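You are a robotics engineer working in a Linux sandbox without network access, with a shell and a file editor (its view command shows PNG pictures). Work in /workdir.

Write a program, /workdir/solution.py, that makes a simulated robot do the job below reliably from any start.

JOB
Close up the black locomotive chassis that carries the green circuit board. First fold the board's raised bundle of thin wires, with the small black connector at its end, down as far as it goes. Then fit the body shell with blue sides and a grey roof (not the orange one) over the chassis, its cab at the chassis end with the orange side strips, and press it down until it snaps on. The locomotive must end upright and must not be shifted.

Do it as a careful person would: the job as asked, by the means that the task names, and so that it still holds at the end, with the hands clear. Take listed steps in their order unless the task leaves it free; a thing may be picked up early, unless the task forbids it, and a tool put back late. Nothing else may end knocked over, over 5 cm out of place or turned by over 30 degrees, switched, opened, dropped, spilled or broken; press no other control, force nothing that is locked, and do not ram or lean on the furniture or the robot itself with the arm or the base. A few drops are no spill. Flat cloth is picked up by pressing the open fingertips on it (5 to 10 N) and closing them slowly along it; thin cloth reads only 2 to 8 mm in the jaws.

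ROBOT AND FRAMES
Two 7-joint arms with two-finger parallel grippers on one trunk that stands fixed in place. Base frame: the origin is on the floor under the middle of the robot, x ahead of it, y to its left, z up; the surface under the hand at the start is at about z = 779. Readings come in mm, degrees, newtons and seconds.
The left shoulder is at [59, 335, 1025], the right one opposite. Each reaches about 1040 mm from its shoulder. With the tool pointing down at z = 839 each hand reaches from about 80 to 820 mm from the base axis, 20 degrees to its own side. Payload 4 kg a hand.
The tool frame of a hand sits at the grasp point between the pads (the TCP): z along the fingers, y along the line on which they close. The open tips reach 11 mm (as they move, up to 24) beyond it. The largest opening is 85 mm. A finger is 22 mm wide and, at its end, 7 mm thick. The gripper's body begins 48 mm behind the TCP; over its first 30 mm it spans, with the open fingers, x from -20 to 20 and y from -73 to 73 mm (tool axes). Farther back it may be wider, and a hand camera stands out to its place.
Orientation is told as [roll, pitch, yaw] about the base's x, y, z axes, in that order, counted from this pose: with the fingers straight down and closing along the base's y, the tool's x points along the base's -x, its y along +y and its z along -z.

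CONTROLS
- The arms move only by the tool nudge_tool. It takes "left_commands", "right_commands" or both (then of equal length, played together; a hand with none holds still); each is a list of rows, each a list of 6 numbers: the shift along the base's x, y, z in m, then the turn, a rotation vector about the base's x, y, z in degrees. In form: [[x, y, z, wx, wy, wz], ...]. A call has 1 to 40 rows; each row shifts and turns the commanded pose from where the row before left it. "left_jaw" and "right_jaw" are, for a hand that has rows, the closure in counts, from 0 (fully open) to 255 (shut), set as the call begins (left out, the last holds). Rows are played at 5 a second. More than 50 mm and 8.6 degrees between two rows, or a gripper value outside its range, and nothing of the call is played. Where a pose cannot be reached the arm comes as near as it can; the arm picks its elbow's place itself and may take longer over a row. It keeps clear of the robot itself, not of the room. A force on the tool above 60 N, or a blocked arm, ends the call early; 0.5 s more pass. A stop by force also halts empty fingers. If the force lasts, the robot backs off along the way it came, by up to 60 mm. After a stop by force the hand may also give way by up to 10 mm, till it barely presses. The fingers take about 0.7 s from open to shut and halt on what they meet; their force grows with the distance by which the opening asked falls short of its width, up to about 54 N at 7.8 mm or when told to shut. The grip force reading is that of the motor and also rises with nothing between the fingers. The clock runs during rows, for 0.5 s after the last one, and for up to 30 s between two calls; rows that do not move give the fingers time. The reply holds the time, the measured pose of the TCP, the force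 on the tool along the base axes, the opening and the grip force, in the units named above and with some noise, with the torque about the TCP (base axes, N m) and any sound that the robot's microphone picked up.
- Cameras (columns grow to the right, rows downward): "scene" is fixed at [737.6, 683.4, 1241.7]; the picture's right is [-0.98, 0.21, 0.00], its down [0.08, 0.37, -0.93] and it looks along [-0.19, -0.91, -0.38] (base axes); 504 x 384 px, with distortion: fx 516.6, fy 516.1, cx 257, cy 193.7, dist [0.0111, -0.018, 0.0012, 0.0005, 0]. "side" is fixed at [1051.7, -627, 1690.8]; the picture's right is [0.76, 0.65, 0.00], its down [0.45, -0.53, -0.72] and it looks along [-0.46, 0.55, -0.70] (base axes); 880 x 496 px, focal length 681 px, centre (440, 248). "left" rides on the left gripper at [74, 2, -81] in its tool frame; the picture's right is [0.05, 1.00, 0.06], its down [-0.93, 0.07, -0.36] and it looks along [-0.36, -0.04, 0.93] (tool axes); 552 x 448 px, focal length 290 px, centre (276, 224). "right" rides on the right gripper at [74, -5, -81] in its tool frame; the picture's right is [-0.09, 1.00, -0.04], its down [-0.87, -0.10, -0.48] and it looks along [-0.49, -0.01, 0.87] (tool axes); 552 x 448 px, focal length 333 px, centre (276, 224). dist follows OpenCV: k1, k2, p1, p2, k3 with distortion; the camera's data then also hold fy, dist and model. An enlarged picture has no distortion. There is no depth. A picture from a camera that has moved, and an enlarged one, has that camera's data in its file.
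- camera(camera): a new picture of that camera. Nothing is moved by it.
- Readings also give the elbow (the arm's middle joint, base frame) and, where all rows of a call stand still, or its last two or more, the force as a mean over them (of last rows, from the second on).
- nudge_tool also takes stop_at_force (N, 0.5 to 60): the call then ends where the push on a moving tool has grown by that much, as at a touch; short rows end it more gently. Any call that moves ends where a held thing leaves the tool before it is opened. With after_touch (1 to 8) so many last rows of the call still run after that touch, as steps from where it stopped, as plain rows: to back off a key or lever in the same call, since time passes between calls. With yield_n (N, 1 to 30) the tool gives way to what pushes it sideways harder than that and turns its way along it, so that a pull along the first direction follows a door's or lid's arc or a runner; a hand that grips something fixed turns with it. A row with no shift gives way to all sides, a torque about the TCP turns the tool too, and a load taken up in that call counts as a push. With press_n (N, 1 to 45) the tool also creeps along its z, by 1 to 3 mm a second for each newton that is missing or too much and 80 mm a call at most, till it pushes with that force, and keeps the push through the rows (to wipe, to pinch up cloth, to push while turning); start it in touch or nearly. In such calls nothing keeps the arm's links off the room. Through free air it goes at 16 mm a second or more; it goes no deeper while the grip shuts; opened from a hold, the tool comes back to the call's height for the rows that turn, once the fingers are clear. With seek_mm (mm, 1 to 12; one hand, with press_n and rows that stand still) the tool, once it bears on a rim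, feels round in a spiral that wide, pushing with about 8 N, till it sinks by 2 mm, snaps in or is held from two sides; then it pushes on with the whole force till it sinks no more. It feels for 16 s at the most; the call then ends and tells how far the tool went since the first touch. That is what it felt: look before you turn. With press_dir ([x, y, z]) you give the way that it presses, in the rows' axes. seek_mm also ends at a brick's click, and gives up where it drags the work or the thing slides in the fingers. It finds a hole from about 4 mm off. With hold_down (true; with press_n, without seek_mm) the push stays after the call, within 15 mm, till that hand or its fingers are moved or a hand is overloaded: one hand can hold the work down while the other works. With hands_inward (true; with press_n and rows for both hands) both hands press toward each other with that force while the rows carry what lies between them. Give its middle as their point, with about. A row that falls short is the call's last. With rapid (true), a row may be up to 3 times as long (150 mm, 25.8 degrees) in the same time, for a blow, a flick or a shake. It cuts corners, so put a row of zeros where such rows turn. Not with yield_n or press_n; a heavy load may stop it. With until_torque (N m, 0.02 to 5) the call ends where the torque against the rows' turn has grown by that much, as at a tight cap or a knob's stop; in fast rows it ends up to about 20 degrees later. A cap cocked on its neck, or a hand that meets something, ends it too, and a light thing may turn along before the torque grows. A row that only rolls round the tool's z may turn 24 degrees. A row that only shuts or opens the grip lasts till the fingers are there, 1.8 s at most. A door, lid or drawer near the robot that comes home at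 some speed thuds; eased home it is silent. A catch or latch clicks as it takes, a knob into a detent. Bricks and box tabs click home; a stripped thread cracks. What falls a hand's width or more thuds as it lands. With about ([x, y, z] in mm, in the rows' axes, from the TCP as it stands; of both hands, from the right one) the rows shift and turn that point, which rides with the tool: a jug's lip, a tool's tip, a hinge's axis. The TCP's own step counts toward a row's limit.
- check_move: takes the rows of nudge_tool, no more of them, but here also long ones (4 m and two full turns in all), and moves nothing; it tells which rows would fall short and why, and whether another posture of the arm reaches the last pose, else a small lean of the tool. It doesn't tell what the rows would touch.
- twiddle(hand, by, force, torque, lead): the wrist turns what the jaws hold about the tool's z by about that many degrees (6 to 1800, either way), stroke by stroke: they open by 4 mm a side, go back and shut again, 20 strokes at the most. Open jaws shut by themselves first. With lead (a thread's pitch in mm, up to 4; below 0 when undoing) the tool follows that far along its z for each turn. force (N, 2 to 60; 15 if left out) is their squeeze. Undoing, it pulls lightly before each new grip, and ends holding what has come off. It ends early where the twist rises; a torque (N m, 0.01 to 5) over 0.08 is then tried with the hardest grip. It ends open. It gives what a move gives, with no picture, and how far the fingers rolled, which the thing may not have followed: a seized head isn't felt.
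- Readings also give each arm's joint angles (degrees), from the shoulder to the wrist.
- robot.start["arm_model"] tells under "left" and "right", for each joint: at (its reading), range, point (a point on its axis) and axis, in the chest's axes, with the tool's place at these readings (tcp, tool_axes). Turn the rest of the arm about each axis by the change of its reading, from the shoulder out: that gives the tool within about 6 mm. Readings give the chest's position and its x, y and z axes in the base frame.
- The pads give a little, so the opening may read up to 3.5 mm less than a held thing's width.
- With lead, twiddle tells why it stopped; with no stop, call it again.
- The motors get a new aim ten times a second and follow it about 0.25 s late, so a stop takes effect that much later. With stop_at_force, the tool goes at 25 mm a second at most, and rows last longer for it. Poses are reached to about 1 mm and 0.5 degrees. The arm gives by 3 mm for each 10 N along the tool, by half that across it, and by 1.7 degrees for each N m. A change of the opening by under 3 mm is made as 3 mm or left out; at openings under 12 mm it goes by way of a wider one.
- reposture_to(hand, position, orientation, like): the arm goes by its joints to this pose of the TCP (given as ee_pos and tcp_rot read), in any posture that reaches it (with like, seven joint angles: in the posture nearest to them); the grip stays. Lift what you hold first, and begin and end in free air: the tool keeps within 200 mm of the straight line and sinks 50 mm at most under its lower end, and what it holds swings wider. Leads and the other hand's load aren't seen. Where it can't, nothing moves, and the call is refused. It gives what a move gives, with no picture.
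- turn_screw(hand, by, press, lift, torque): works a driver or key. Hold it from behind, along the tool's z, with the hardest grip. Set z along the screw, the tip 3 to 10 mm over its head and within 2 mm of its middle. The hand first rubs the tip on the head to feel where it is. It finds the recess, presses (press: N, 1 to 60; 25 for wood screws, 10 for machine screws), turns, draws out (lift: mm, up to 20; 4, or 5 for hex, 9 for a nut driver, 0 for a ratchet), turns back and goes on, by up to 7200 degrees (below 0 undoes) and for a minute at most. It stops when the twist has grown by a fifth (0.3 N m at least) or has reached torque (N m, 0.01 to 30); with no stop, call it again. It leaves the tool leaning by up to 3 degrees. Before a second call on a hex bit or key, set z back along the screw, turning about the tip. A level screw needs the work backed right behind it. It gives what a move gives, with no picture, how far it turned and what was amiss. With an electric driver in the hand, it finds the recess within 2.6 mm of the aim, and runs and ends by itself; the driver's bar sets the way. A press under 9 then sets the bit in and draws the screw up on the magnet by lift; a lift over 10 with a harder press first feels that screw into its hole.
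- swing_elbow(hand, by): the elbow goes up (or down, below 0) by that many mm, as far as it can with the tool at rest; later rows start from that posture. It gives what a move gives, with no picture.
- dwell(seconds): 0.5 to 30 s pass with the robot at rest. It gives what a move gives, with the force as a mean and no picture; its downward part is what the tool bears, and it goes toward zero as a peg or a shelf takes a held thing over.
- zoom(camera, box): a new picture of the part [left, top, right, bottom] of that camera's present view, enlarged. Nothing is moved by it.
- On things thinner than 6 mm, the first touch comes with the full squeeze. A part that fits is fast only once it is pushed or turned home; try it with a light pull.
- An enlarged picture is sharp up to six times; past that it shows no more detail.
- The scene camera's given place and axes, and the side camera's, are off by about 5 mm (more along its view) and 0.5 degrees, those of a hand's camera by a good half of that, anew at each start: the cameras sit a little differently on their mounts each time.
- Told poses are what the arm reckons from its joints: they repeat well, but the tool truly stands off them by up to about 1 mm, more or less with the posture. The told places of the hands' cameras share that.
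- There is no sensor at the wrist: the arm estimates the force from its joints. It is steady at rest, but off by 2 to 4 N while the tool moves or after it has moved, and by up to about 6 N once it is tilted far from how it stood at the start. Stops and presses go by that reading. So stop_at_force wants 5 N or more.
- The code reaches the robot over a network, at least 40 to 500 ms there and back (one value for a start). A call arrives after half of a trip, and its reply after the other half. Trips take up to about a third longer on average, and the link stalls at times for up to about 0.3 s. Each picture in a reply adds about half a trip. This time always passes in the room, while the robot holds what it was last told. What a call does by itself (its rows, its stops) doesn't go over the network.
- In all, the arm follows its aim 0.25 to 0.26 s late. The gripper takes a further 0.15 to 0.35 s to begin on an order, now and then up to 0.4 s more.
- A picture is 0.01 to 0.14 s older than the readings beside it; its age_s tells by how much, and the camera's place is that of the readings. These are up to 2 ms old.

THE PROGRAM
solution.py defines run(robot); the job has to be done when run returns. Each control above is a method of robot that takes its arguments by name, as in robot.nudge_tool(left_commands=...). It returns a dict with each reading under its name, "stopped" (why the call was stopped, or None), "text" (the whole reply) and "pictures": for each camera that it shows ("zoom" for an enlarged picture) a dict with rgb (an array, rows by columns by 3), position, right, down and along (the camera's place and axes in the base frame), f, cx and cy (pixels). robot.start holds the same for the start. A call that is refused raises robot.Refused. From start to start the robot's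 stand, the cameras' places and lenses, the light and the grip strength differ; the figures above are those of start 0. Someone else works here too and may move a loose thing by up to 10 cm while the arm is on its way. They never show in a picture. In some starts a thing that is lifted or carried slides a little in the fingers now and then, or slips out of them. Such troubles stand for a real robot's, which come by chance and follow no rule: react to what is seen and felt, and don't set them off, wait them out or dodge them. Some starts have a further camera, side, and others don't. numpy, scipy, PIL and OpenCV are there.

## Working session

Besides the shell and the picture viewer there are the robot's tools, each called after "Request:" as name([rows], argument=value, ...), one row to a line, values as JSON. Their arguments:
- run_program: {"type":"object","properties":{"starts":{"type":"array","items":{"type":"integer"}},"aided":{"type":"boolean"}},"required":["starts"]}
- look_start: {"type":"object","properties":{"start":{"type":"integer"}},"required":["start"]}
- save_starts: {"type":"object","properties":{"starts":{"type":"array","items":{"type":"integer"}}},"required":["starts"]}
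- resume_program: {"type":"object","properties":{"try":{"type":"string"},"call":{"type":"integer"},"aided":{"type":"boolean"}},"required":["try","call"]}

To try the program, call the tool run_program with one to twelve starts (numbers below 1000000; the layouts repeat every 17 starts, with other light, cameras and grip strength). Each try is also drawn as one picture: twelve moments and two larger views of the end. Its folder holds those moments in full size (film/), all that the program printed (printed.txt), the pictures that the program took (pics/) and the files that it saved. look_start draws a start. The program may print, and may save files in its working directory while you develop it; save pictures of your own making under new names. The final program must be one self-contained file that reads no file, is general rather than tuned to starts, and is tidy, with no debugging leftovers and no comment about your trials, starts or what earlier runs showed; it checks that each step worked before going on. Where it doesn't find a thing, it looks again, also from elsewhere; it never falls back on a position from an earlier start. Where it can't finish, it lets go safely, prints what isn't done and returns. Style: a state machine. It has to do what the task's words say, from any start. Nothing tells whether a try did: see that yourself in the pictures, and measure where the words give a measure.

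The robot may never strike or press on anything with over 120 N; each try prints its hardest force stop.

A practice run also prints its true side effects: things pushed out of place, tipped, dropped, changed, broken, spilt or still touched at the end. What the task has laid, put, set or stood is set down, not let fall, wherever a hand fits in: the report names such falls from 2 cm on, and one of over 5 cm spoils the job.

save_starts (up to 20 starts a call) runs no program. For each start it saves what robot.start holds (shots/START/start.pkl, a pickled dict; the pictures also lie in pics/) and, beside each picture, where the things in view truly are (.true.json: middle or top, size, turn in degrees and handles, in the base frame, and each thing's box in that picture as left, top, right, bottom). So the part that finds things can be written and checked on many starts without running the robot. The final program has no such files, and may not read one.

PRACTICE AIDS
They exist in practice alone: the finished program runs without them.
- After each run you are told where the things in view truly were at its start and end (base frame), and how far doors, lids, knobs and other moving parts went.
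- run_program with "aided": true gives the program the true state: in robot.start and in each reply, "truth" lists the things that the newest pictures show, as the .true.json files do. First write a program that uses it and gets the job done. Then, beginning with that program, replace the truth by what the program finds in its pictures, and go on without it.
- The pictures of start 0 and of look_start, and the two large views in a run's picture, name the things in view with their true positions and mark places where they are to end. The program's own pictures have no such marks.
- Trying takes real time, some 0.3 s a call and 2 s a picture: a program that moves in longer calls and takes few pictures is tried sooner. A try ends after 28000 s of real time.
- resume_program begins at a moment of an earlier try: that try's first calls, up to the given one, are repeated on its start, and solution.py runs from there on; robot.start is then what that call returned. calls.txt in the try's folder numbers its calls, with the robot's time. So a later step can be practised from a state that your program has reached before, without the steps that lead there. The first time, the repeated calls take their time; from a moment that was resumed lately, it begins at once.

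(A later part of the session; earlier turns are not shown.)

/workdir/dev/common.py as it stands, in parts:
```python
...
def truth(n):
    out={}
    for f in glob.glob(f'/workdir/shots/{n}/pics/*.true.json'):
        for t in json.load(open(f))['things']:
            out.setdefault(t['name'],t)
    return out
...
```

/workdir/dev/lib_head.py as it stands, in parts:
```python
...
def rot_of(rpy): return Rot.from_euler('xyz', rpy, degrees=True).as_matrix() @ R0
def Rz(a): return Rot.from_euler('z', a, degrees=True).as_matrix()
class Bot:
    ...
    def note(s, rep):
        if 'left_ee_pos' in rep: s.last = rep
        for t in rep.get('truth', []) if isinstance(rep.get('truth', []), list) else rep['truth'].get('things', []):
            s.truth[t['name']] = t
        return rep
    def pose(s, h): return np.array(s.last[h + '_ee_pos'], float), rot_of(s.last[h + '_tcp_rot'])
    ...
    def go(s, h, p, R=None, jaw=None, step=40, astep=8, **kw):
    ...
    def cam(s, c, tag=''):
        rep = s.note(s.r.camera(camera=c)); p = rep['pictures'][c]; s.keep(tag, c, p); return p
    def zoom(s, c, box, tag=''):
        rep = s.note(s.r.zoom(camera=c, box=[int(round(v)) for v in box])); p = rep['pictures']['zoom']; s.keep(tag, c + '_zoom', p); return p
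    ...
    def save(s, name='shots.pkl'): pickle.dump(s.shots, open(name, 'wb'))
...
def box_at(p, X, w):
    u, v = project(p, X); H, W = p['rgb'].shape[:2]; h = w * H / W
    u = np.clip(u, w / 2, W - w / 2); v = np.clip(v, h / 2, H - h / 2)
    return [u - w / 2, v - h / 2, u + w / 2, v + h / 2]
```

Request:
run_program(starts=[1], aided=true)

```text
start 1: the program ran to its end; ended at 9 s after 16 calls; force stops 0; side effects: none; picture: runs/002_start1/film.png
truly, at the start (base frame, mm): wire harness middle [643.0, 89.0, 845.0], turned to -40.0 degrees (shut -100.0, open 0.0); locomotive chassis middle [650.0, 38.0, 814.0], turned -80.0 degrees; blue spare shell middle [453.0, -21.0, 792.0], turned -96.0 degrees; harness socket middle [641.0, 102.0, 851.0], turned to -25.0 degrees (shut -25.0, open 90.0); steel probe middle [539.0, -22.0, 777.0], turned -117.0 degrees; rear coupler middle [669.0, -67.0, 802.0], turned to 0.0 degrees (shut 0.0, open 18.0); sound decoder middle [650.0, 41.0, 834.0], turned -80.0 degrees; rear truck swivel middle [661.0, -22.0, 805.0], turned to -0.0 degrees (shut 0.0, open 9.0); rear truck middle [661.0, -25.0, 801.0], turned to 0.0 degrees (shut 0.0, open 4.0); front truck swivel middle [638.0, 104.0, 805.0], turned to -0.0 degrees (shut 0.0, open 9.0); front truck middle [638.0, 107.0, 801.0], turned to -0.0 degrees (shut 0.0, open 4.0); five-pin plug middle [675.0, 90.0, 833.0], turned -63.0 degrees; rear truck leading wheelset middle [658.0, -7.0, 796.0], turned to 0.0 degrees (shut 0.0, open 360.0); motor flywheel middle [649.0, 43.0, 819.0], turned to 0.0 degrees (shut 0.0, open 360.0); roller stand middle [664.0, -38.0, 784.0], turned -80.0 degrees; headlight lead middle [700.0, 99.0, 843.0]
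truly, at the end (base frame, mm): wire harness middle [643.0, 89.0, 845.0], turned to -40.0 degrees (shut -100.0, open 0.0); locomotive chassis middle [650.0, 38.0, 814.0], turned -80.0 degrees; orange motor lead middle [642.0, 34.0, 833.0], turned to 0.0 degrees (shut 0.0, open 40.0); sound decoder middle [650.0, 41.0, 834.0], turned -80.0 degrees; harness socket middle [641.0, 102.0, 851.0], turned to -25.0 degrees (shut -25.0, open 90.0); motor flywheel middle [649.0, 43.0, 819.0], turned to 0.0 degrees (shut 0.0, open 360.0); five-pin plug middle [675.0, 90.0, 833.0], turned -63.0 degrees; front truck swivel middle [638.0, 104.0, 805.0], turned to -0.0 degrees (shut 0.0, open 9.0); front truck trailing wheelset middle [641.0, 89.0, 796.0], turned to -0.0 degrees (shut 0.0, open 360.0); front truck middle [638.0, 107.0, 801.0], turned to -0.0 degrees (shut 0.0, open 4.0); steel probe middle [539.0, -22.0, 777.0], turned -117.0 degrees; second stand right roller middle [642.0, 86.0, 788.0], turned to 0.1 degrees (shut 0.0, open 360.0); second stand left roller middle [640.0, 93.0, 788.0], turned to -0.1 degrees (shut 0.0, open 360.0); front truck leading wheelset middle [636.0, 119.0, 796.0], turned to -0.0 degrees (shut 0.0, open 360.0); roller stand middle [641.0, 89.0, 784.0], turned -80.0 degrees; rear truck leading wheelset middle [658.0, -7.0, 796.0], turned to 0.0 degrees (shut 0.0, open 360.0)
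truly, parts that move: wire harness turns from -100 (shut) to 0 (open) degrees: -40 at the start, -40 to -40 on the way, -40 at the end; harness socket turns from -25 (shut) to 90 (open) degrees: -25 at the start, -25 to -25 on the way, -25 at the end; rear coupler turns from 0 (shut) to 18 (open) degrees: 0 at the start, 0 to 0 on the way, 0 at the end; rear truck swivel turns from 0 (shut) to 9 (open) degrees: -0 at the start, -0 to -0 on the way, -0 at the end; rear truck turns from 0 (shut) to 4 (open) degrees: 0 at the start, 0 to 0 on the way, 0 at the end; front truck swivel turns from 0 (shut) to 9 (open) degrees: -0 at the start, -0 to -0 on the way, -0 at the end; front truck turns from 0 (shut) to 4 (open) degrees: -0 at the start, -0 to -0 on the way, -0 at the end; rear truck leading wheelset turns from 0 (shut) to 360 (open) degrees: 0 at the start, 0 to 0 on the way, 0 at the end
nge motor lead', 'centre': [642.0, 34.0, 833.0], 'handles': [[643.0, 29.0, 835.0]], 'moves': 'turns', 'axis': [0.0, 0.0, -1.0], 'pivot': [641.0, 40.0, 830.0], 'now': 0.0, 'shut_open': [0.0, 40.0]}, {'name': 'sound decoder', 'centre': [650.0, 41.0, 834.0], 'size': [73.0, 17.0, 10.0], 'yaw': -80.0, 'tilt': 0, 'foot_top_z': [829.0, 840.0]}, {'name': 'harness socket', 'centre': [641.0, 102.0, 851.0], 'handles': [[641.0, 103.0, 852.0]], 'moves': 'turns', 'axis': [0.99, 0.0, 0.15], 'pivot': [642.0, 97.0, 849.0], 'now': -25.0, 'shut_open': [-25.0, 90.0]}, {'name': 'motor flywheel', 'centre': [649.0, 43.0, 819.0], 'handles': [[655.0, 14.0, 819.0]], 'moves': 'turns', 'axis': [0.18, -0.98, 0.0], 'pivot': [650.0, 39.0, 819.0], 'now': 0.0, 'shut_open': [0.0, 360.0]}, {'name': 'five-pin plug', 'centre': [675.0, 90.0, 833.0], 'size': [8.0, 3.0, 10.0], 'yaw': -63.0, 'tilt': 56, 'foot_top_z': [828.0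, 838.0]}, {'name': 'front truck swivel', 'centre': [638.0, 104.0, 805.0], 'moves': 'turns', 'axis': [0.0, 0.0, 1.0], 'pivot': [638.0, 104.0, 804.0], 'now': -0.0, 'shut_open': [0.0, 9.0]}, {'name': 'front truck trailing wheelset', 'centre': [641.0, 89.0, 796.0], 'moves': 'turns', 'axis': [0.98, 0.18, 0.0], 'pivot': [641.0, 89.0, 796.0], 'now': -0.0, 'shut_open': [0.0, 360.0]}, {'name': 'front truck', 'centre': [638.0, 107.0, 801.0], 'moves': 'turns', 'axis': [0.98, 0.18, 0.0], 'pivot': [638.0, 104.0, 804.0], 'now': -0.0, 'shut_open': [0.0, 4.0]}, {'name': 'steel probe', 'centre': [539.0, -22.0, 777.0], 'size': [159.0, 6.0, 5.0], 'yaw': -117.0, 'tilt': 0, 'foot_top_z': [774.0, 780.0]}, {'name': 'second stand right roller', 'centre': [642.0, 86.0, 788.0], 'moves': 'turns', 'axis': [0.98, 0.18, 0.0], 'pivot': [642.0, 86.0, 788.0], 'now': 0.1, 'shut_open': [0.0, 360.0]}, {'name': 'second stand left roller', 'centre': [640.0, 93.0, 788.0], 'moves': 'turns', 'axis': [0.98, 0.18, 0.0], 'pivot': [640.0, 93.0, 788.0], 'now': -0.1, 'shut_open': [0.0, 360.0]}, {'name': 'front truck leading wheelset', 'centre': [636.0, 119.0, 796.0], 'moves': 'turns', 'axis': [0.98, 0.18, 0.0], 'pivot': [636.0, 119.0, 796.0], 'now': -0.0, 'shut_open': [0.0, 360.0]}, {'name': 'roller stand', 'centre': [641.0, 89.0, 784.0], 'size': [13.0, 27.0, 13.0], 'yaw': -80.0, 'tilt': 0, 'foot_top_z': [777.0, 790.0]}, {'name': 'rear truck leading wheelset', 'centre': [658.0, -7.0, 796.0], 'moves': 'turns', 'axis': [0.98, 0.18, 0.0], 'pivot': [658.0, -7.0, 796.0], 'now': 0.0, 'shut_open': [0.0, 360.0]}], 'pictures': {}}
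```

```bash
cd /workdir && ls -R runs | head -80; cut -c1-700 runs/002_start1/printed.txt; cat runs/002_start1/calls.txt | cut -c1-200
```

```text
runs:
002_start1

runs/002_start1:
calls.txt
film
film.png
pics
printed.txt
shots.pkl
solution.py

runs/002_start1/film:
00_0s.png
01_0s.png
02_0s.png
03_5s.png
04_5s.png
05_5s.png
06_5s.png
07_5s.png
08_5s.png
09_9s.png
10_9s.png
11_9s.png

runs/002_start1/pics:
000_left.json
000_left.png
000_right.json
000_right.png
000_scene.json
000_scene.png
000_side.json
000_side.png
002_right.json
002_right.png
003_zoom.json
003_zoom.png
004_zoom.json
004_zoom.png
005_zoom.json
005_zoom.png
007_right.json
007_right.png
008_zoom.json
008_zoom.png
010_zoom.json
010_zoom.png
011_zoom.json
011_zoom.png
013_right.json
013_right.png
014_zoom.json
014_zoom.png
015_zoom.json
015_zoom.png
016_zoom.json
016_zoom.png
<class 'list'> ['wire harness', 'locomotive chassis', 'blue spare shell', 'harness socket', 'steel probe', 'rear coupler', 'sound decoder', 'rear truck swivel', 'rear truck', 'front truck swivel', 'front truck', 'five-pin plug', 'rear truck leading wheelset', 'motor flywheel', 'roller stand', 'headlight lead']
go right [453. -21. 902.] -> [452.8, -21.5, 901.4] [0.0, 0.2, -5.9] F [-0.7, -1.7, 1.0] w 85.3 t 2.0 []
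time: 2.0
left_ee_pos: [414.4, 199.4, 1120.8]
left_tcp_rot: [0.0, 0.0, 0.1]
left_force: [-0.4, -0.9, 0.3]
left_moment: [0.09, 0.01, 0.1]
left_width: 85.3
left_finger_force: 0.1
left_joint angles: [-9.6, 11.6, -37.4, 82.2, 7.0, 88.5, 152.5]
left_elbow: [139.0, 350.0, 1438.0]
right_ee_pos: [452.8, -21.5, 901.4]
right_tcp_rot: [0.0, 0.2, -5.9]
right_force: [-0.7, -1.7, 1.0]
right_moment: [0.22, -0.27, 0.11]
right_width: 85.3
right_finger_force: 0.0
right_joint angles: [17.6, 38.2, -33.9, 87.1, 22.9, 61.9, 117.3]
right_elbow: [308.0, -258.0, 1357.1]
right joints allow a turn about the tool's z of: [360.0, -90.0]
chest position: [0.1, -0.1, 1024.7]
chest axes: [[1.0, 0.0001, 0.0], [-0.0001, 1.0, 0.0], [0.0, 0.0, 1.0]] 1.325810432434082
{'position': array([372.1, -11.9, 988. ]), 'right': array([0.1343, 0.9896, 0.051 ]), 'down': array([ 0.9271, -0.1436,  0.3463]), 'along': array([ 3.500e-01,  7.000e-04, -9.368e-01]), 'f': 1254.0, 'cx': -28.8, 'cy': 191.0, 'age_s': 0.104, 'rgb': (448, 552, 3)}
go right [650.  38. 924.] -> [650.0, 37.8, 923.9] [-0.2, -0.1, 9.8] F [0.0, -1.1, 1.3] w 85.3 t 4.6 []
go right [577.6  45.5 904. ] -> [578.3, 45.8, 904.0] [0.1, -29.9, 10.1] F [0.0, -0.7, 1.8] w 85.3 t 8.0 []
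{'stopped': None, 'text': 'right hand would fall short: row 1 (row 1: joint 4 at its end (1 is at the shoulder); short by 32.0 mm and 0.0 degrees; no clear posture reaches the last pose from here; it does with the tool turned by [22.0, -18.0, 11.0] degrees about the base axes)', 'right hand would fall short': 'row 1 (row 1: joint 4 at its end (1 is at the shoulder); short by 32.0 mm and 0.0 degrees; no clear posture reaches the last pose from here; it does with the tool turned by [22.0, -18.0, 11.0] degrees about the base axes)', 'truth': [{'name': 'wire harness', 'centre': [643.0, 89.0, 845.0], 'handles': [[642.0, 97.0, 849.0]], 'moves': 'turns', 'axis': [0.98, 0.18, 0.0], 'pivot': [645.0, 
1 2.0 s nudge_tool
2 2.1 s camera
3 2.2 s zoom
4 2.4 s zoom
5 2.5 s zoom
6 4.6 s nudge_tool
7 4.9 s camera
8 5.0 s zoom
9 5.2 s zoom
10 5.3 s zoom
11 8.0 s nudge_tool
12 8.1 s camera
13 8.3 s zoom
14 8.5 s zoom
15 8.6 s zoom
16 8.8 s check_move
```

View /workdir/runs/002_start1/film.png

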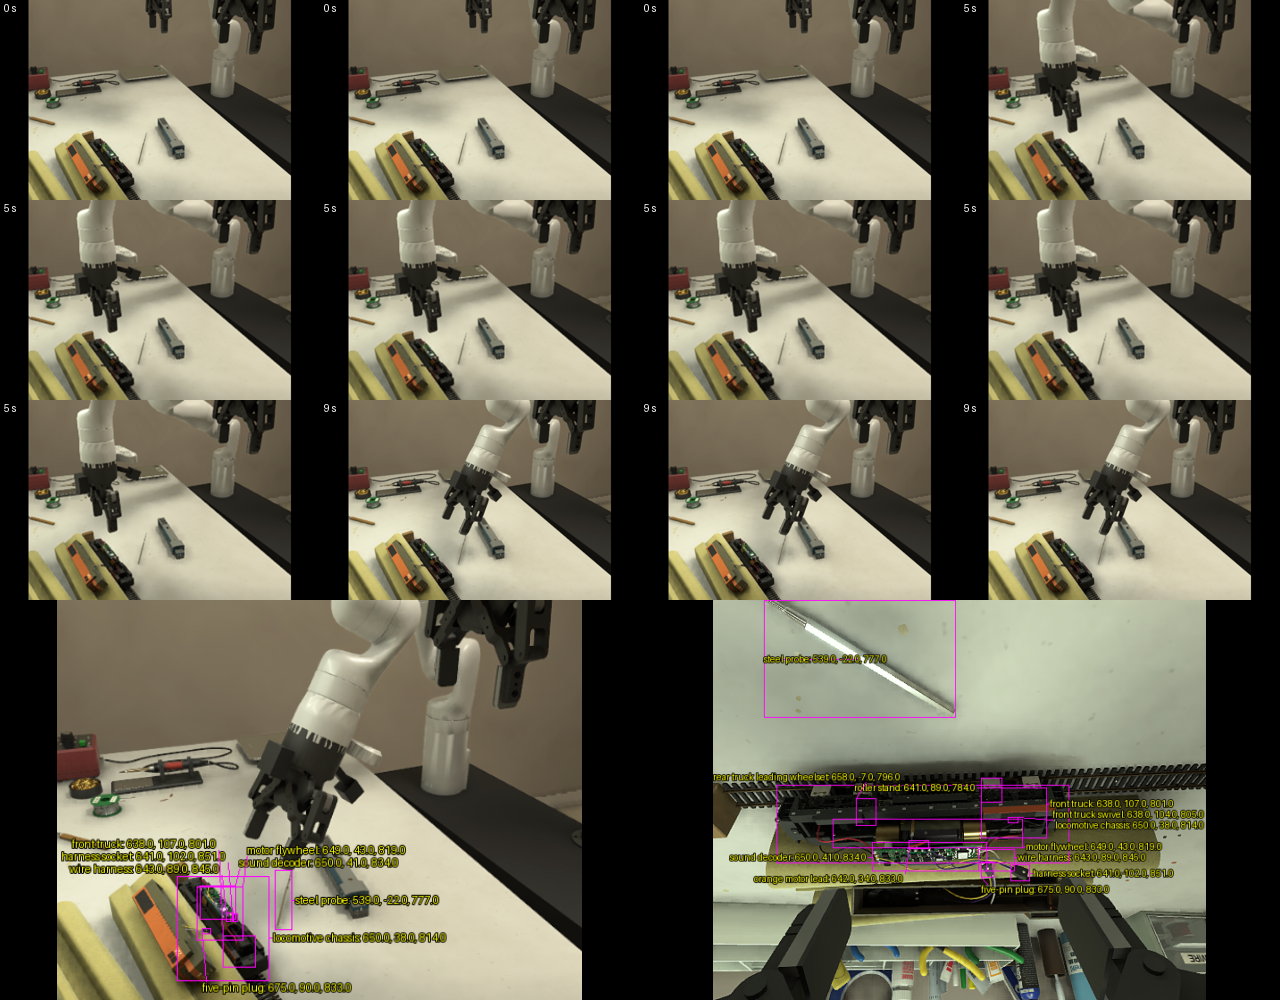

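```bash
cd /workdir && cat > dev/mont.py <<'E'
import sys, pickle
from PIL import Image, ImageDraw
def mont(ims, out, cols=3, labels=None, size=None):
    ims=[Image.fromarray(i) if not isinstance(i,Image.Image) else i for i in ims]
    if size: ims=[i.resize(size) for i in ims]
    w=max(i.width for i in ims); h=max(i.height for i in ims)
    rows=(len(ims)+cols-1)//cols
    W=Image.new('RGB',(w*cols,h*rows))
    d=ImageDraw.Draw(W)
    for k,i in enumerate(ims):
        W.paste(i,(w*(k%cols),h*(k//cols)))
        if labels: d.text((w*(k%cols)+3,h*(k//cols)+3),str(labels[k]),fill=(255,0,0))
    W.save(out)
if __name__=='__main__':
    s=pickle.load(open(sys.argv[1]+'/shots.pkl','rb'))
    idx=eval(sys.argv[2]) if len(sys.argv)>2 else range(len(s))
    cols=int(sys.argv[3]) if len(sys.argv)>3 else 3
    mont([s[i]['pic']['rgb'] for i in idx],'/workdir/dev/m.png',cols,[f"{i} {s[i]['tag']} {s[i]['cam']}" for i in idx])
E
python3 dev/mont.py runs/002_start1 "range(12)" 4
```

```text
(no output)
```

View /workdir/dev/m.png

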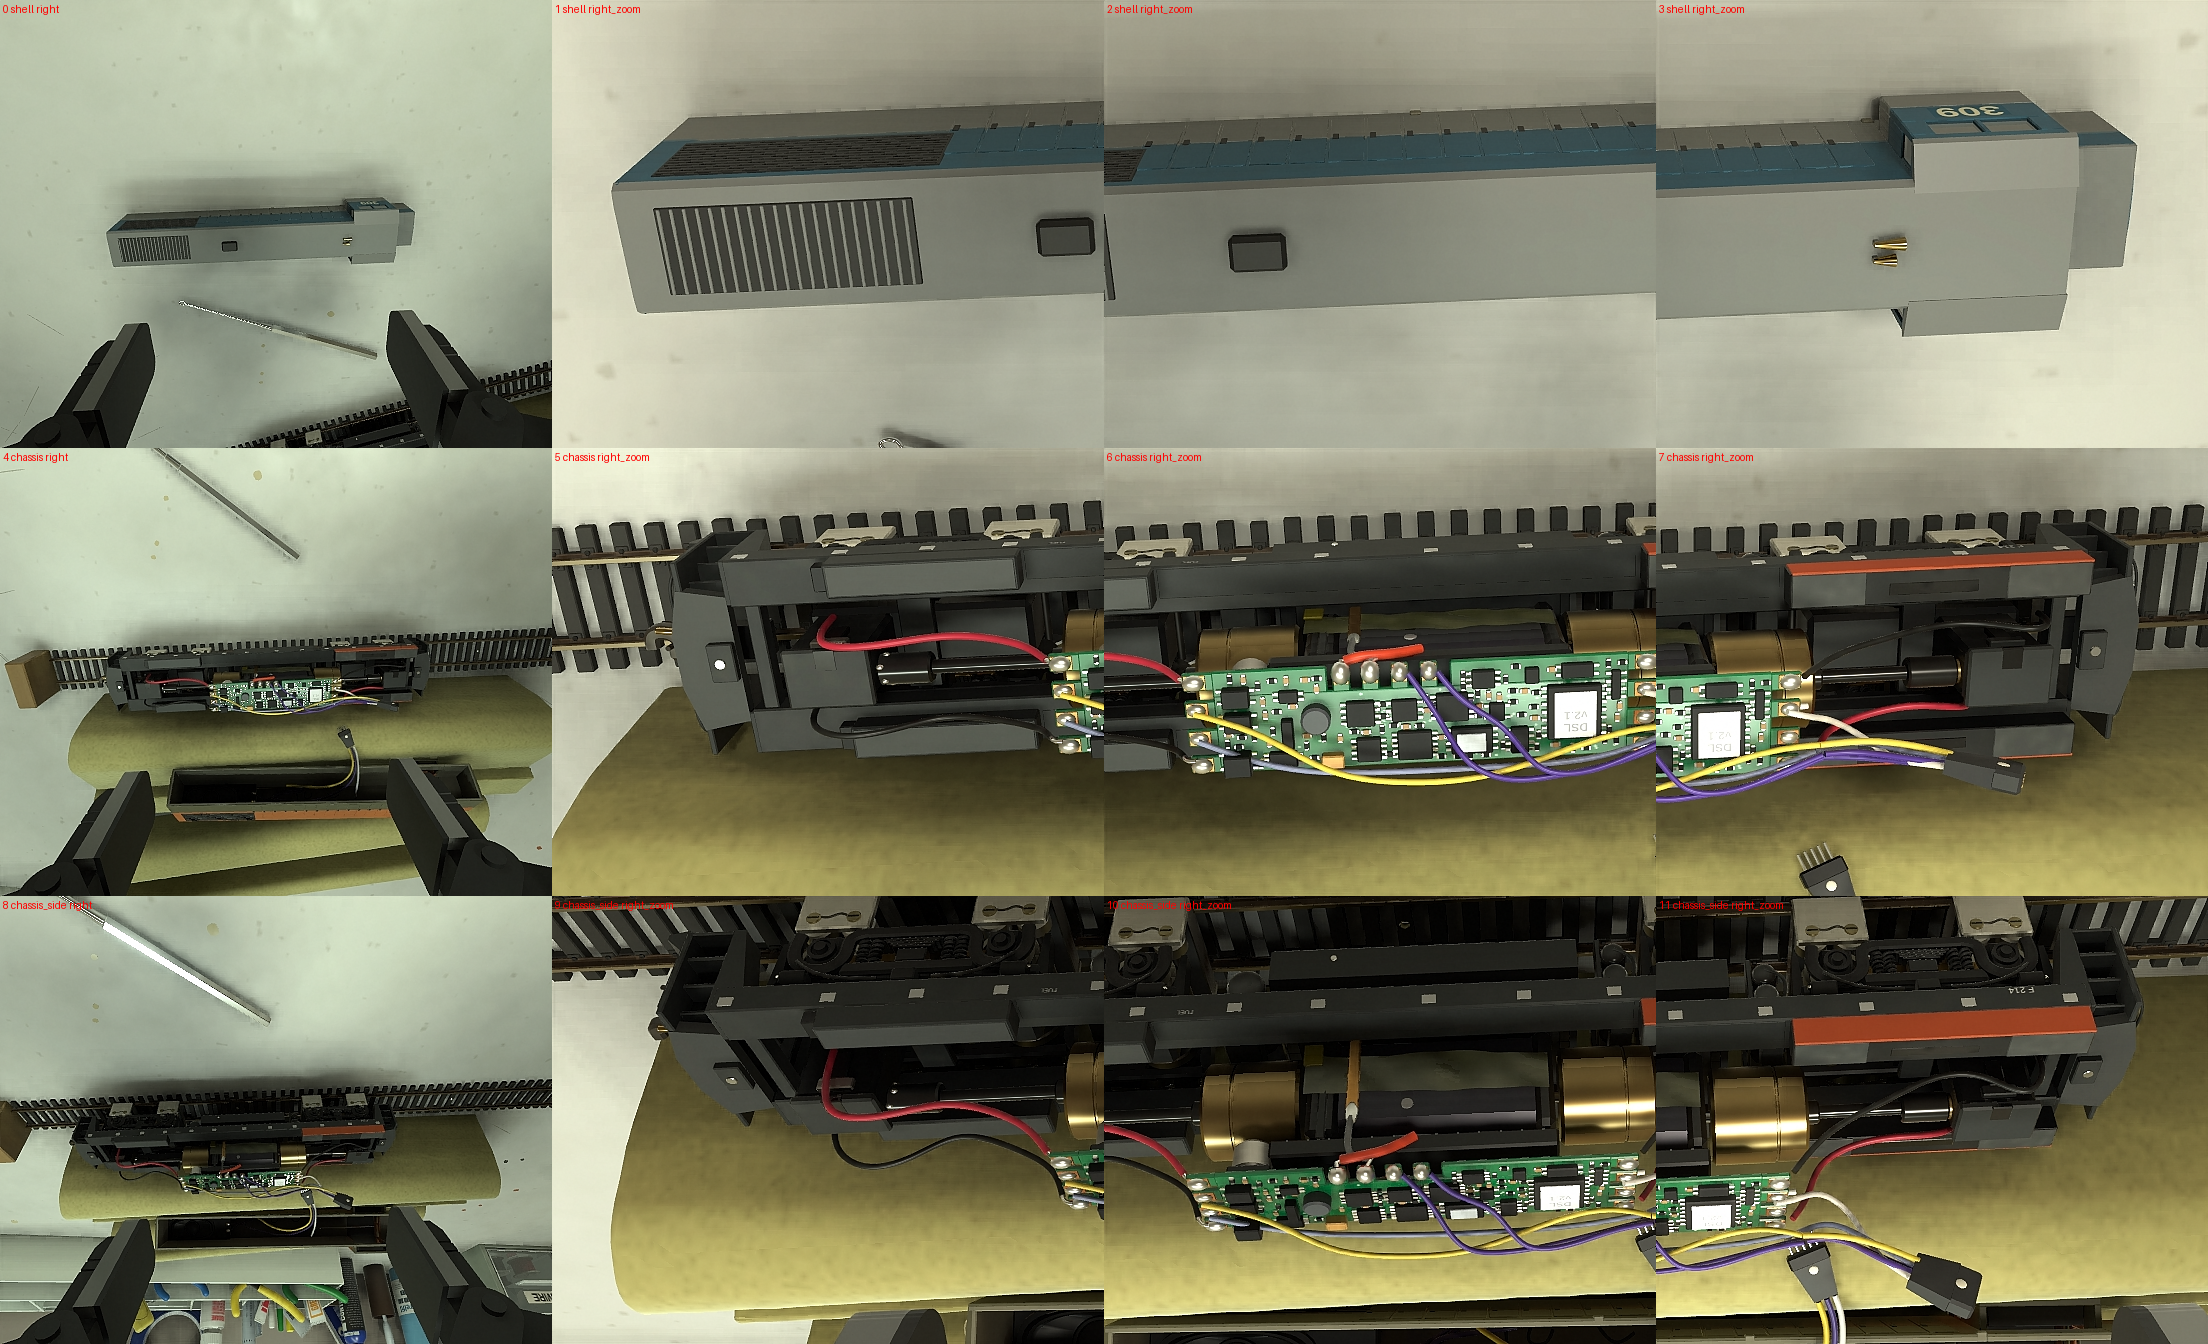

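```bash
cd /workdir && cat >> dev/lib_head.py <<'E'
MODEL = {('locomotive chassis','centre'):(0,0,0),('harness socket','pivot'):(59.01,-1.96,34.87),('front truck','centre'):(69.6,0,-12.73),('front truck','pivot'):(66.83,0,-9.73),
 ('sound decoder','centre'):(2.81,0,19.93),('motor flywheel','centre'):(5.1,0,4.57),('motor flywheel','pivot'):(1.05,0,4.57),('wire harness','pivot'):(41.58,-2.0,27.56),
 ('rear coupler','pivot'):(-98.65,0,-12.17),('rear coupler','centre'):(-106.7,0,-12.17),('rear truck','pivot'):(-61.5,0,-9.7),('rear truck','centre'):(-64.05,0,-13.1)}
def true_chassis(truth):
    a = np.array([v for (k, f), v in MODEL.items() if k in truth], float); w = np.array([truth[k][f] for (k, f) in MODEL if k in truth], float)
    yaw0 = truth['locomotive chassis']['yaw'] + 180
    da, dw = a - a.mean(0), w - w.mean(0)
    yaw = np.degrees(np.arctan2((da[:, 0] * dw[:, 1] - da[:, 1] * dw[:, 0]).sum(), (da[:, :2] * dw[:, :2]).sum()))
    w1 = (da[:, :2] ** 2).sum() / 57.3 ** 2
    yaw = (yaw * w1 + yaw0) / (w1 + 1)
    return w.mean(0) - Rz(yaw) @ a.mean(0), yaw
E
cat dev/lib_head.py > solution.py; cat >> solution.py <<'E'
def run(robot):
    b = Bot(robot)
    C, yaw = true_chassis(b.truth); A = Rz(yaw)
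    print(C, yaw)
    b.go('right', C + A @ [-40, 90, 70], Rz(yaw - 90 + 40) @ rot_of([0, -45, 0]))
    p = b.cam('right', 'watch')
    box = box_at(p, C + A @ [58, 0, 22], 130)
    b.zoom('right', box, 'watch')
    R = rot_of([0, 0, yaw - 90])
    b.go('left', C + A @ [59, -2, 120], R, jaw=255)
    b.go('left', C + A @ [59, -2, 72], R, jaw=255)
    b.cam('left', 'closed')
    for z in range(68, 36, -2):
        rep = b.go('left', C + A @ [59, -2, z], R, step=1)
        rep = b.note(robot.dwell(seconds=0.5))
        b.zoom('right', box, f'z{z}')
        print(z, (A.T @ (b.pose('left')[0] - C)).round(1), (A.T @ rep['left_force']).round(1), b.truth['wire harness']['now'], b.truth['harness socket']['now'], b.truth['locomotive chassis']['centre'], [k for k in rep if 'sound' in k or 'hear' in k])
        if rep['left_force'][2] > 12: break
    b.cam('left', 'down')
    b.go('left', C + A @ [59, -2, 100], R)
    b.zoom('right', box, 'after')
    p = b.cam('left', 'after')
    b.zoom('left', box_at(p, C + A @ [58, 0, 22], 130), 'after')
    b.save()
E
```

```text
(no output)
```

Request:
run_program(starts=[1], aided=true)

```text
start 1: the program ran to its end; ended at 48 s after 59 calls; force stops 0; side effects: none; picture: runs/003_start1/film.png
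truly, at the start (base frame, mm): wire harness middle [643.0, 89.0, 845.0], turned to -40.0 degrees (shut -100.0, open 0.0); locomotive chassis middle [650.0, 38.0, 814.0], turned -80.0 degrees; blue spare shell middle [453.0, -21.0, 792.0], turned -96.0 degrees; harness socket middle [641.0, 102.0, 851.0], turned to -25.0 degrees (shut -25.0, open 90.0); steel probe middle [539.0, -22.0, 777.0], turned -117.0 degrees; rear coupler middle [669.0, -67.0, 802.0], turned to 0.0 degrees (shut 0.0, open 18.0); sound decoder middle [650.0, 41.0, 834.0], turned -80.0 degrees; rear truck swivel middle [661.0, -22.0, 805.0], turned to -0.0 degrees (shut 0.0, open 9.0); rear truck middle [661.0, -25.0, 801.0], turned to 0.0 degrees (shut 0.0, open 4.0); front truck swivel middle [638.0, 104.0, 805.0], turned to -0.0 degrees (shut 0.0, open 9.0); front truck middle [638.0, 107.0, 801.0], turned to -0.0 degrees (shut 0.0, open 4.0); five-pin plug middle [675.0, 90.0, 833.0], turned -63.0 degrees; rear truck leading wheelset middle [658.0, -7.0, 796.0], turned to 0.0 degrees (shut 0.0, open 360.0); motor flywheel middle [649.0, 43.0, 819.0], turned to 0.0 degrees (shut 0.0, open 360.0); roller stand middle [664.0, -38.0, 784.0], turned -80.0 degrees; headlight lead middle [700.0, 99.0, 843.0]
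truly, at the end (base frame, mm): wire harness middle [643.0, 85.0, 833.0], turned to -120.0 degrees (shut -100.0, open 0.0); locomotive chassis middle [650.0, 39.0, 814.0], turned -80.0 degrees; five-pin plug middle [675.0, 90.0, 833.0], turned -63.0 degrees; headlight lead middle [700.0, 99.0, 843.0]; harness socket middle [644.0, 90.0, 821.0], turned to -65.5 degrees (shut -25.0, open 90.0); sound decoder middle [649.0, 41.0, 834.0], turned -80.0 degrees; rear lamp lead middle [705.0, 77.0, 837.0]; orange motor lead middle [642.0, 34.0, 833.0], turned to 0.0 degrees (shut 0.0, open 40.0); speaker lead middle [710.0, 75.0, 839.0]; locomotive shell middle [714.0, 80.0, 839.0], turned -81.0 degrees; motor flywheel middle [649.0, 44.0, 819.0], turned to 0.8 degrees (shut 0.0, open 360.0); front truck swivel middle [638.0, 104.0, 805.0], turned to -0.2 degrees (shut 0.0, open 9.0); steel probe middle [539.0, -22.0, 777.0], turned -117.0 degrees; front truck middle [637.0, 107.0, 801.0], turned to -0.0 degrees (shut 0.0, open 4.0); front truck trailing wheelset middle [640.0, 89.0, 796.0], turned to 0.1 degrees (shut 0.0, open 360.0); rear truck swivel middle [661.0, -22.0, 805.0], turned to -0.1 degrees (shut 0.0, open 9.0)
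truly, parts that move: wire harness turns from -100 (shut) to 0 (open) degrees: -40 at the start, -120 to -40 on the way, -120 at the end; harness socket turns from -25 (shut) to 90 (open) degrees: -25 at the start, -65.5 to -6.4 on the way, -65.5 at the end; rear coupler turns from 0 (shut) to 18 (open) degrees: 0 at the start, 0 to 0 on the way, 0 at the end; rear truck swivel turns from 0 (shut) to 9 (open) degrees: -0 at the start, -0.1 to -0 on the way, -0.1 at the end; rear truck turns from 0 (shut) to 4 (open) degrees: 0 at the start, 0 to 0 on the way, 0 at the end; front truck swivel turns from 0 (shut) to 9 (open) degrees: -0 at the start, -0.2 to -0 on the way, -0.2 at the end; front truck turns from 0 (shut) to 4 (open) degrees: -0 at the start, -0 to -0 on the way, -0 at the end; rear truck leading wheelset turns from 0 (shut) to 360 (open) degrees: 0 at the start, 0 to 0 on the way, 0 at the end
0, 0.3, 1.2] w 0.0 t 13.6 []
64 [58.9 -1.8 64.8] [ 0.3 -0.1  1.2] -40.8 -25.0 [650.0, 38.0, 814.0] []
go left [641.8  96.7 876.1] -> [642.7, 96.9, 875.8] [0.0, 0.1, 10.2] F [0.8, -0.2, 1.8] w 0.0 t 16.0 []
62 [59.  -2.9 61.8] [-0.2 -0.9  1.6] -47.9 -25.0 [650.0, 38.0, 814.0] []
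go left [641.8  96.7 874.1] -> [641.9, 97.3, 874.0] [0.0, 0.1, 9.7] F [1.5, 0.1, 1.8] w 0.0 t 18.5 []
60 [59.5 -2.2 60. ] [-0.1 -1.4  1.7] -52.8 -25.0 [650.0, 38.0, 814.0] []
go left [641.8  96.7 872.1] -> [641.6, 96.4, 872.0] [0.1, 0.1, 10.2] F [1.2, 0.6, 1.3] w 0.0 t 21.0 []
58 [58.7 -1.9 58. ] [ 0.4 -1.3  1.2] -56.7 -25.0 [650.0, 38.0, 814.0] []
go left [641.8  96.7 870.1] -> [641.5, 96.4, 870.2] [0.1, 0.1, 10.2] F [1.2, 0.1, 2.1] w 0.0 t 23.4 []
56 [58.7 -1.8 56. ] [-0.1 -1.3  1.9] -62.6 -25.0 [650.0, 38.0, 814.0] []
go left [641.8  96.7 868.1] -> [642.0, 97.1, 868.1] [-0.3, -0.4, 10.2] F [0.8, 0.5, 2.3] w 0.0 t 25.9 []
54 [59.4 -2.  53.8] [ 0.4 -1.1  2.2] -69.5 -25.0 [650.0, 38.0, 814.0] []
go left [641.8  96.7 866.1] -> [641.7, 96.3, 865.9] [0.1, 0.1, 10.2] F [1.2, -0.2, 2.5] w 0.0 t 28.1 []
52 [58.7 -2.  51.9] [-0.4 -0.9  2.4] -74.5 -25.0 [650.0, 38.0, 814.0] []
go left [641.8  96.7 864.1] -> [641.9, 96.3, 863.6] [0.1, 0.1, 10.2] F [0.3, 0.0, 2.5] w 0.0 t 30.4 []
50 [58.6 -2.2 50. ] [-0.1 -0.3  2.6] -80.5 -25.0 [650.0, 38.0, 814.0] []
go left [641.8  96.7 862.1] -> [641.6, 97.5, 862.4] [0.0, 0.0, 10.2] F [0.3, 0.1, 2.8] w 0.0 t 32.9 []
48 [59.7 -1.8 48. ] [ 0.  -0.3  2.9] -86.4 -25.0 [650.0, 38.0, 814.0] []
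go left [641.8  96.7 860.1] -> [641.4, 96.2, 860.3] [0.1, 0.1, 10.2] F [0.1, 0.2, 3.4] w 0.0 t 35.4 []
46 [58.5 -1.7 45.6] [ 0.2 -0.4  3.3] -92.8 -25.0 [650.0, 38.0, 814.0] []
go left [641.8  96.7 858.1] -> [642.1, 97.0, 858.0] [0.1, 0.1, 10.2] F [-0.3, 0.3, 3.4] w 0.0 t 37.6 []
44 [59.2 -2.4 44. ] [0.4 0.3 3.4] -98.5 -25.0 [650.0, 38.0, 814.0] []
go left [641.8  96.7 856.1] -> [642.2, 96.4, 857.3] [0.0, 0.0, 9.7] F [0.6, -0.2, 5.1] w 0.0 t 40.1 []
42 [58.7 -2.4 43. ] [-0.6 -0.4  5.1] -99.5 -23.4 [650.0, 39.0, 814.0] []
go left [641.8  96.7 854.1] -> [641.7, 96.1, 856.0] [-0.3, -0.2, 10.2] F [1.8, -1.6, 8.1] w 0.0 t 42.7 []
40 [58.5 -1.7 41.7] [-1.9 -1.4  7.9] -105.9 -6.4 [650.0, 39.0, 814.0] []
go left [641.8  96.7 852.1] -> [641.6, 97.9, 849.2] [0.5, 0.2, 10.3] F [1.5, -0.1, 4.8] w 0.0 t 45.4 []
38 [60.  -1.9 35.1] [ 0.7 -1.3  3.9] -120.0 -65.5 [650.0, 39.0, 814.0] []
go left [641.8  96.7 914.1] -> [641.4, 95.7, 914.9] [0.1, -0.2, 10.1] F [0.4, 0.4, 1.8] w 0.0 t 48.0 []
```

```bash
cd /workdir && head -12 runs/003_start1/printed.txt | cut -c1-250; python3 dev/mont.py runs/003_start1 "[0,1,2,5,10,15,16,17,18,19,20,22]" 4
```

```text
[650.17973697  38.24147238 814.09166667] 100.13620143566195
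go right [568.6 -17.  884.1] -> [567.9, -16.8, 884.4] [-0.1, -45.0, 50.2] F [0.1, -1.2, 1.6] w 85.3 t 2.5 []
go left [641.8  96.7 934.1] -> [641.8, 96.9, 935.8] [0.0, 0.1, 10.2] F [0.7, -0.4, 0.0] w 0.0 t 5.7 []
go left [641.8  96.7 886.1] -> [641.6, 96.2, 884.7] [0.1, 0.1, 10.2] F [0.2, 0.7, 2.7] w 0.0 t 7.5 []
go left [641.8  96.7 882.1] -> [641.9, 97.5, 882.1] [-0.2, -0.4, 10.2] F [0.6, 0.2, 2.2] w 0.0 t 8.8 []
68 [59.7 -2.2 67.9] [ 0.2 -0.4  2.2] -40.0 -25.0 [650.0, 38.0, 814.0] []
go left [641.8  96.7 880.1] -> [641.7, 96.2, 879.9] [0.0, 0.0, 10.2] F [0.1, 0.3, 1.3] w 0.0 t 11.3 []
66 [58.9 -1.8 65.6] [ 0.5 -0.2  1.3] -40.0 -25.0 [650.0, 38.0, 814.0] []
go left [641.8  96.7 878.1] -> [641.6, 96.5, 878.8] [0.0, 0.1, 10.2] F [0.0, 0.3, 1.2] w 0.0 t 13.6 []
64 [58.9 -1.8 64.8] [ 0.3 -0.1  1.2] -40.8 -25.0 [650.0, 38.0, 814.0] []
go left [641.8  96.7 876.1] -> [642.7, 96.9, 875.8] [0.0, 0.1, 10.2] F [0.8, -0.2, 1.8] w 0.0 t 16.0 []
62 [59.  -2.9 61.8] [-0.2 -0.9  1.6] -47.9 -25.0 [650.0, 38.0, 814.0] []
```

View /workdir/dev/m.png

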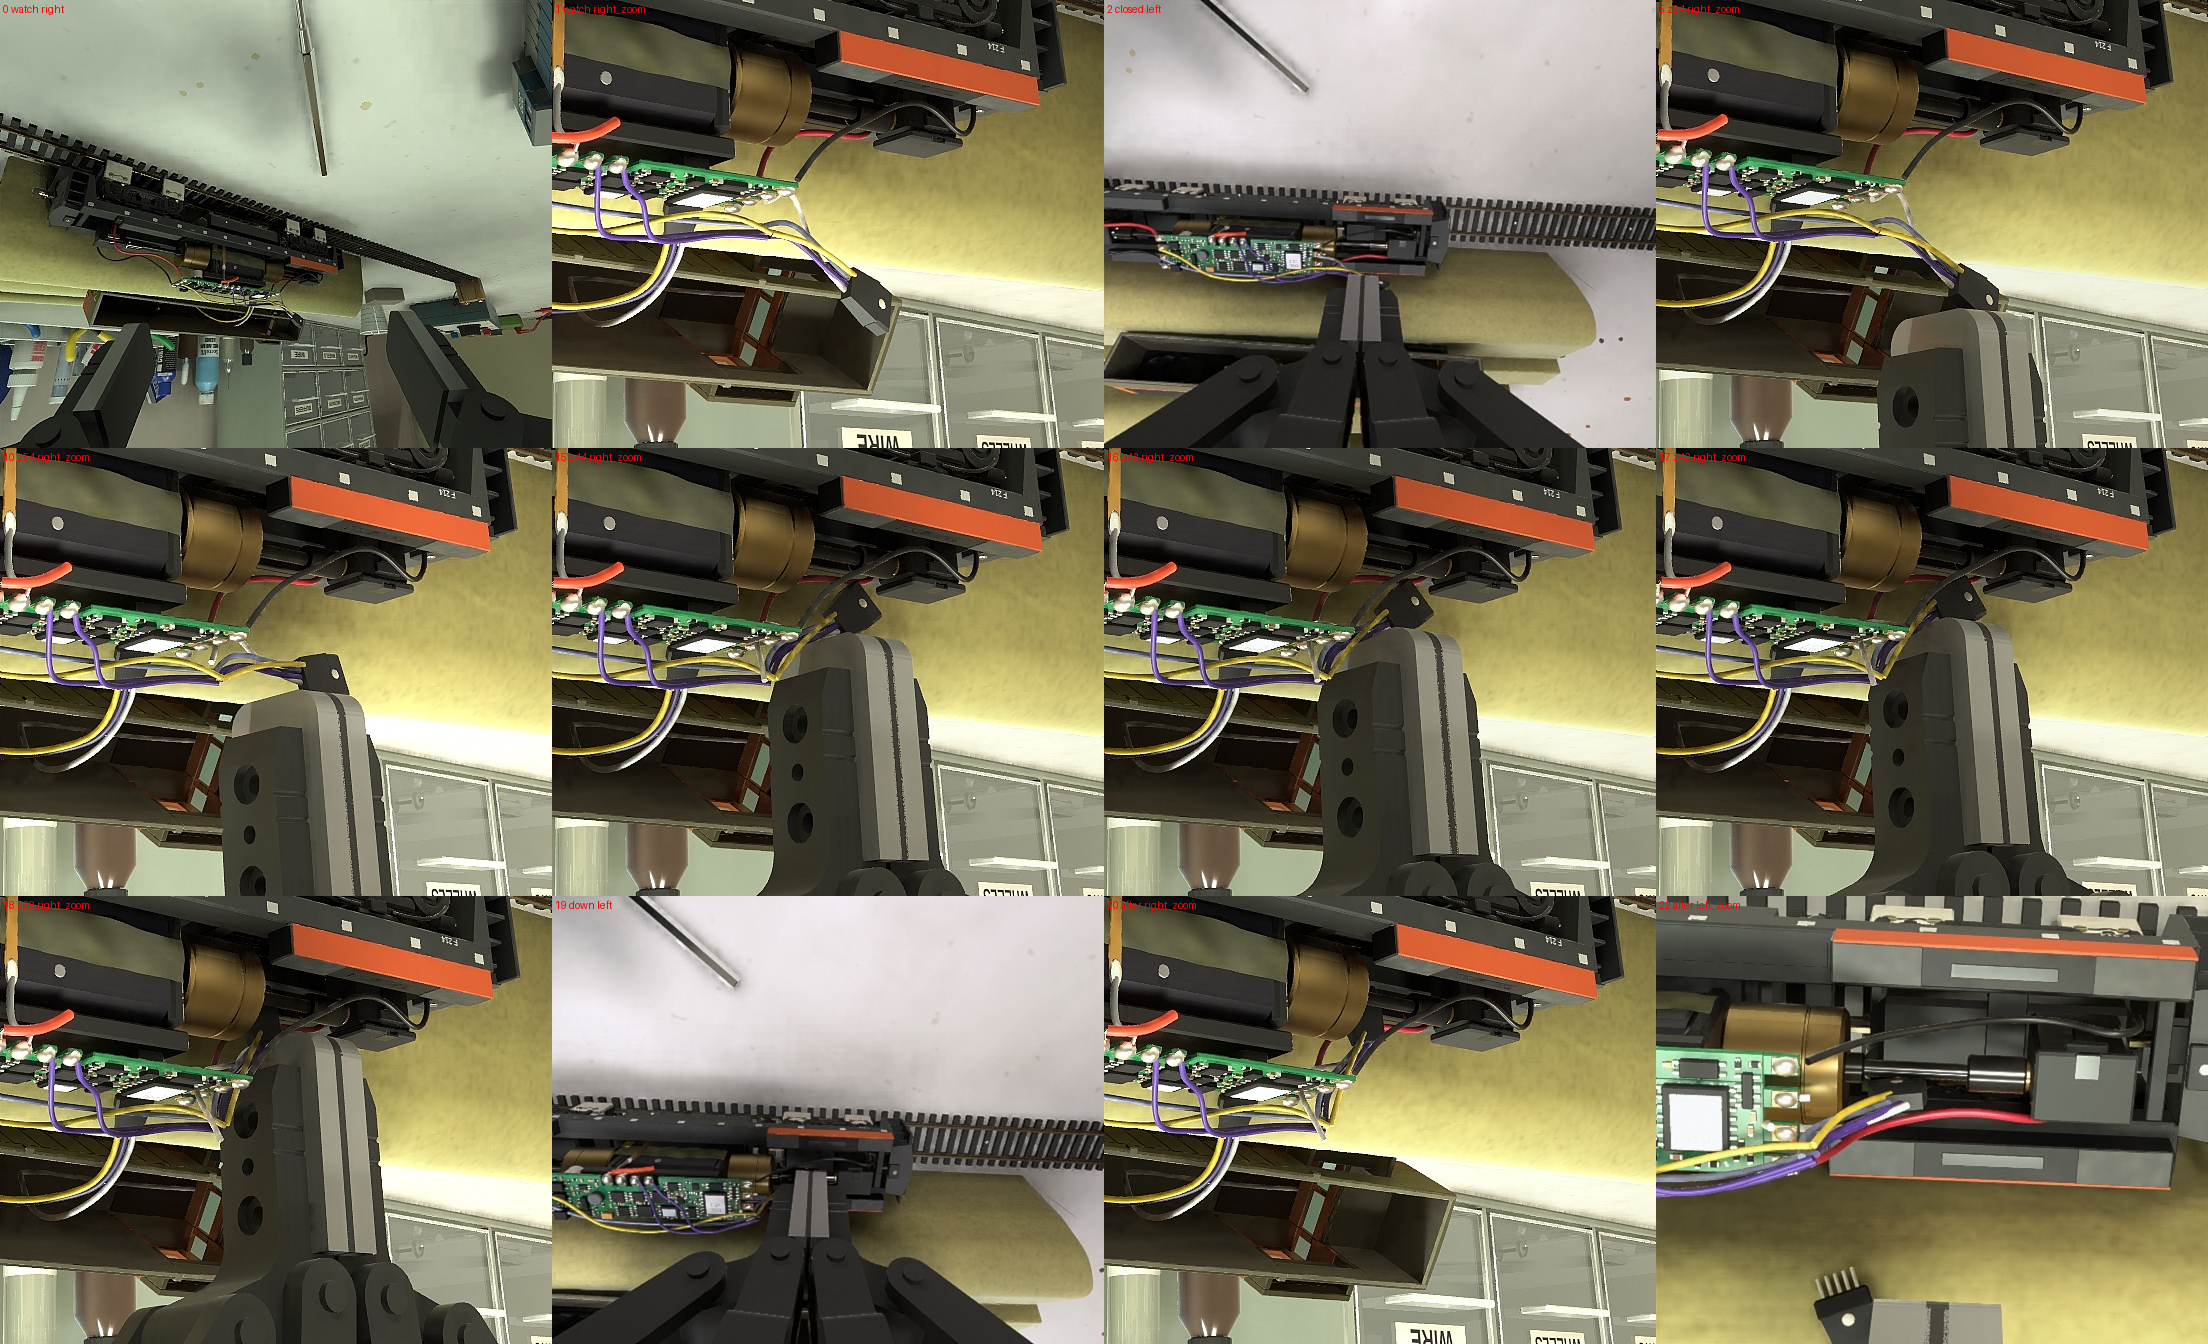

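```bash
cd /workdir && cat dev/lib_head.py > solution.py; cat >> solution.py <<'E'
def run(robot):
    b = Bot(robot)
    C, yaw = true_chassis(b.truth); A = Rz(yaw)
    R = rot_of([0, 0, yaw - 180])
    rep = b.go('left', C + A @ [0, 0, 120], R)
    print(rep['text'])
    def show(tag, rep): print(tag, rep['left_ee_pos'], rep['left_tcp_rot'], rep['left_force'], rep['left_joint angles'], rep['time'])
    for i in range(3): show('dwell', robot.dwell(seconds=0.5))
    for i in range(2): show('zero', robot.nudge_tool(left_commands=[[0]*6]))
    for name, row in [('x', [0.0003,0,0,0,0,0]), ('z', [0,0,-0.0005,0,0,0]), ('yaw', [0,0,0,0,0,0.1])]:
        for sg in (1,1,1,1,-1,-1,-1,-1):
            show(f'{name}{sg:+d}', robot.nudge_tool(left_commands=[[sg*v for v in row]]))
            show('   dwell', robot.dwell(seconds=1))
    p = robot.camera(camera='left')['pictures']['left']; print({k: v for k, v in p.items() if k != 'rgb'})
E
```

```text
(no output)
```

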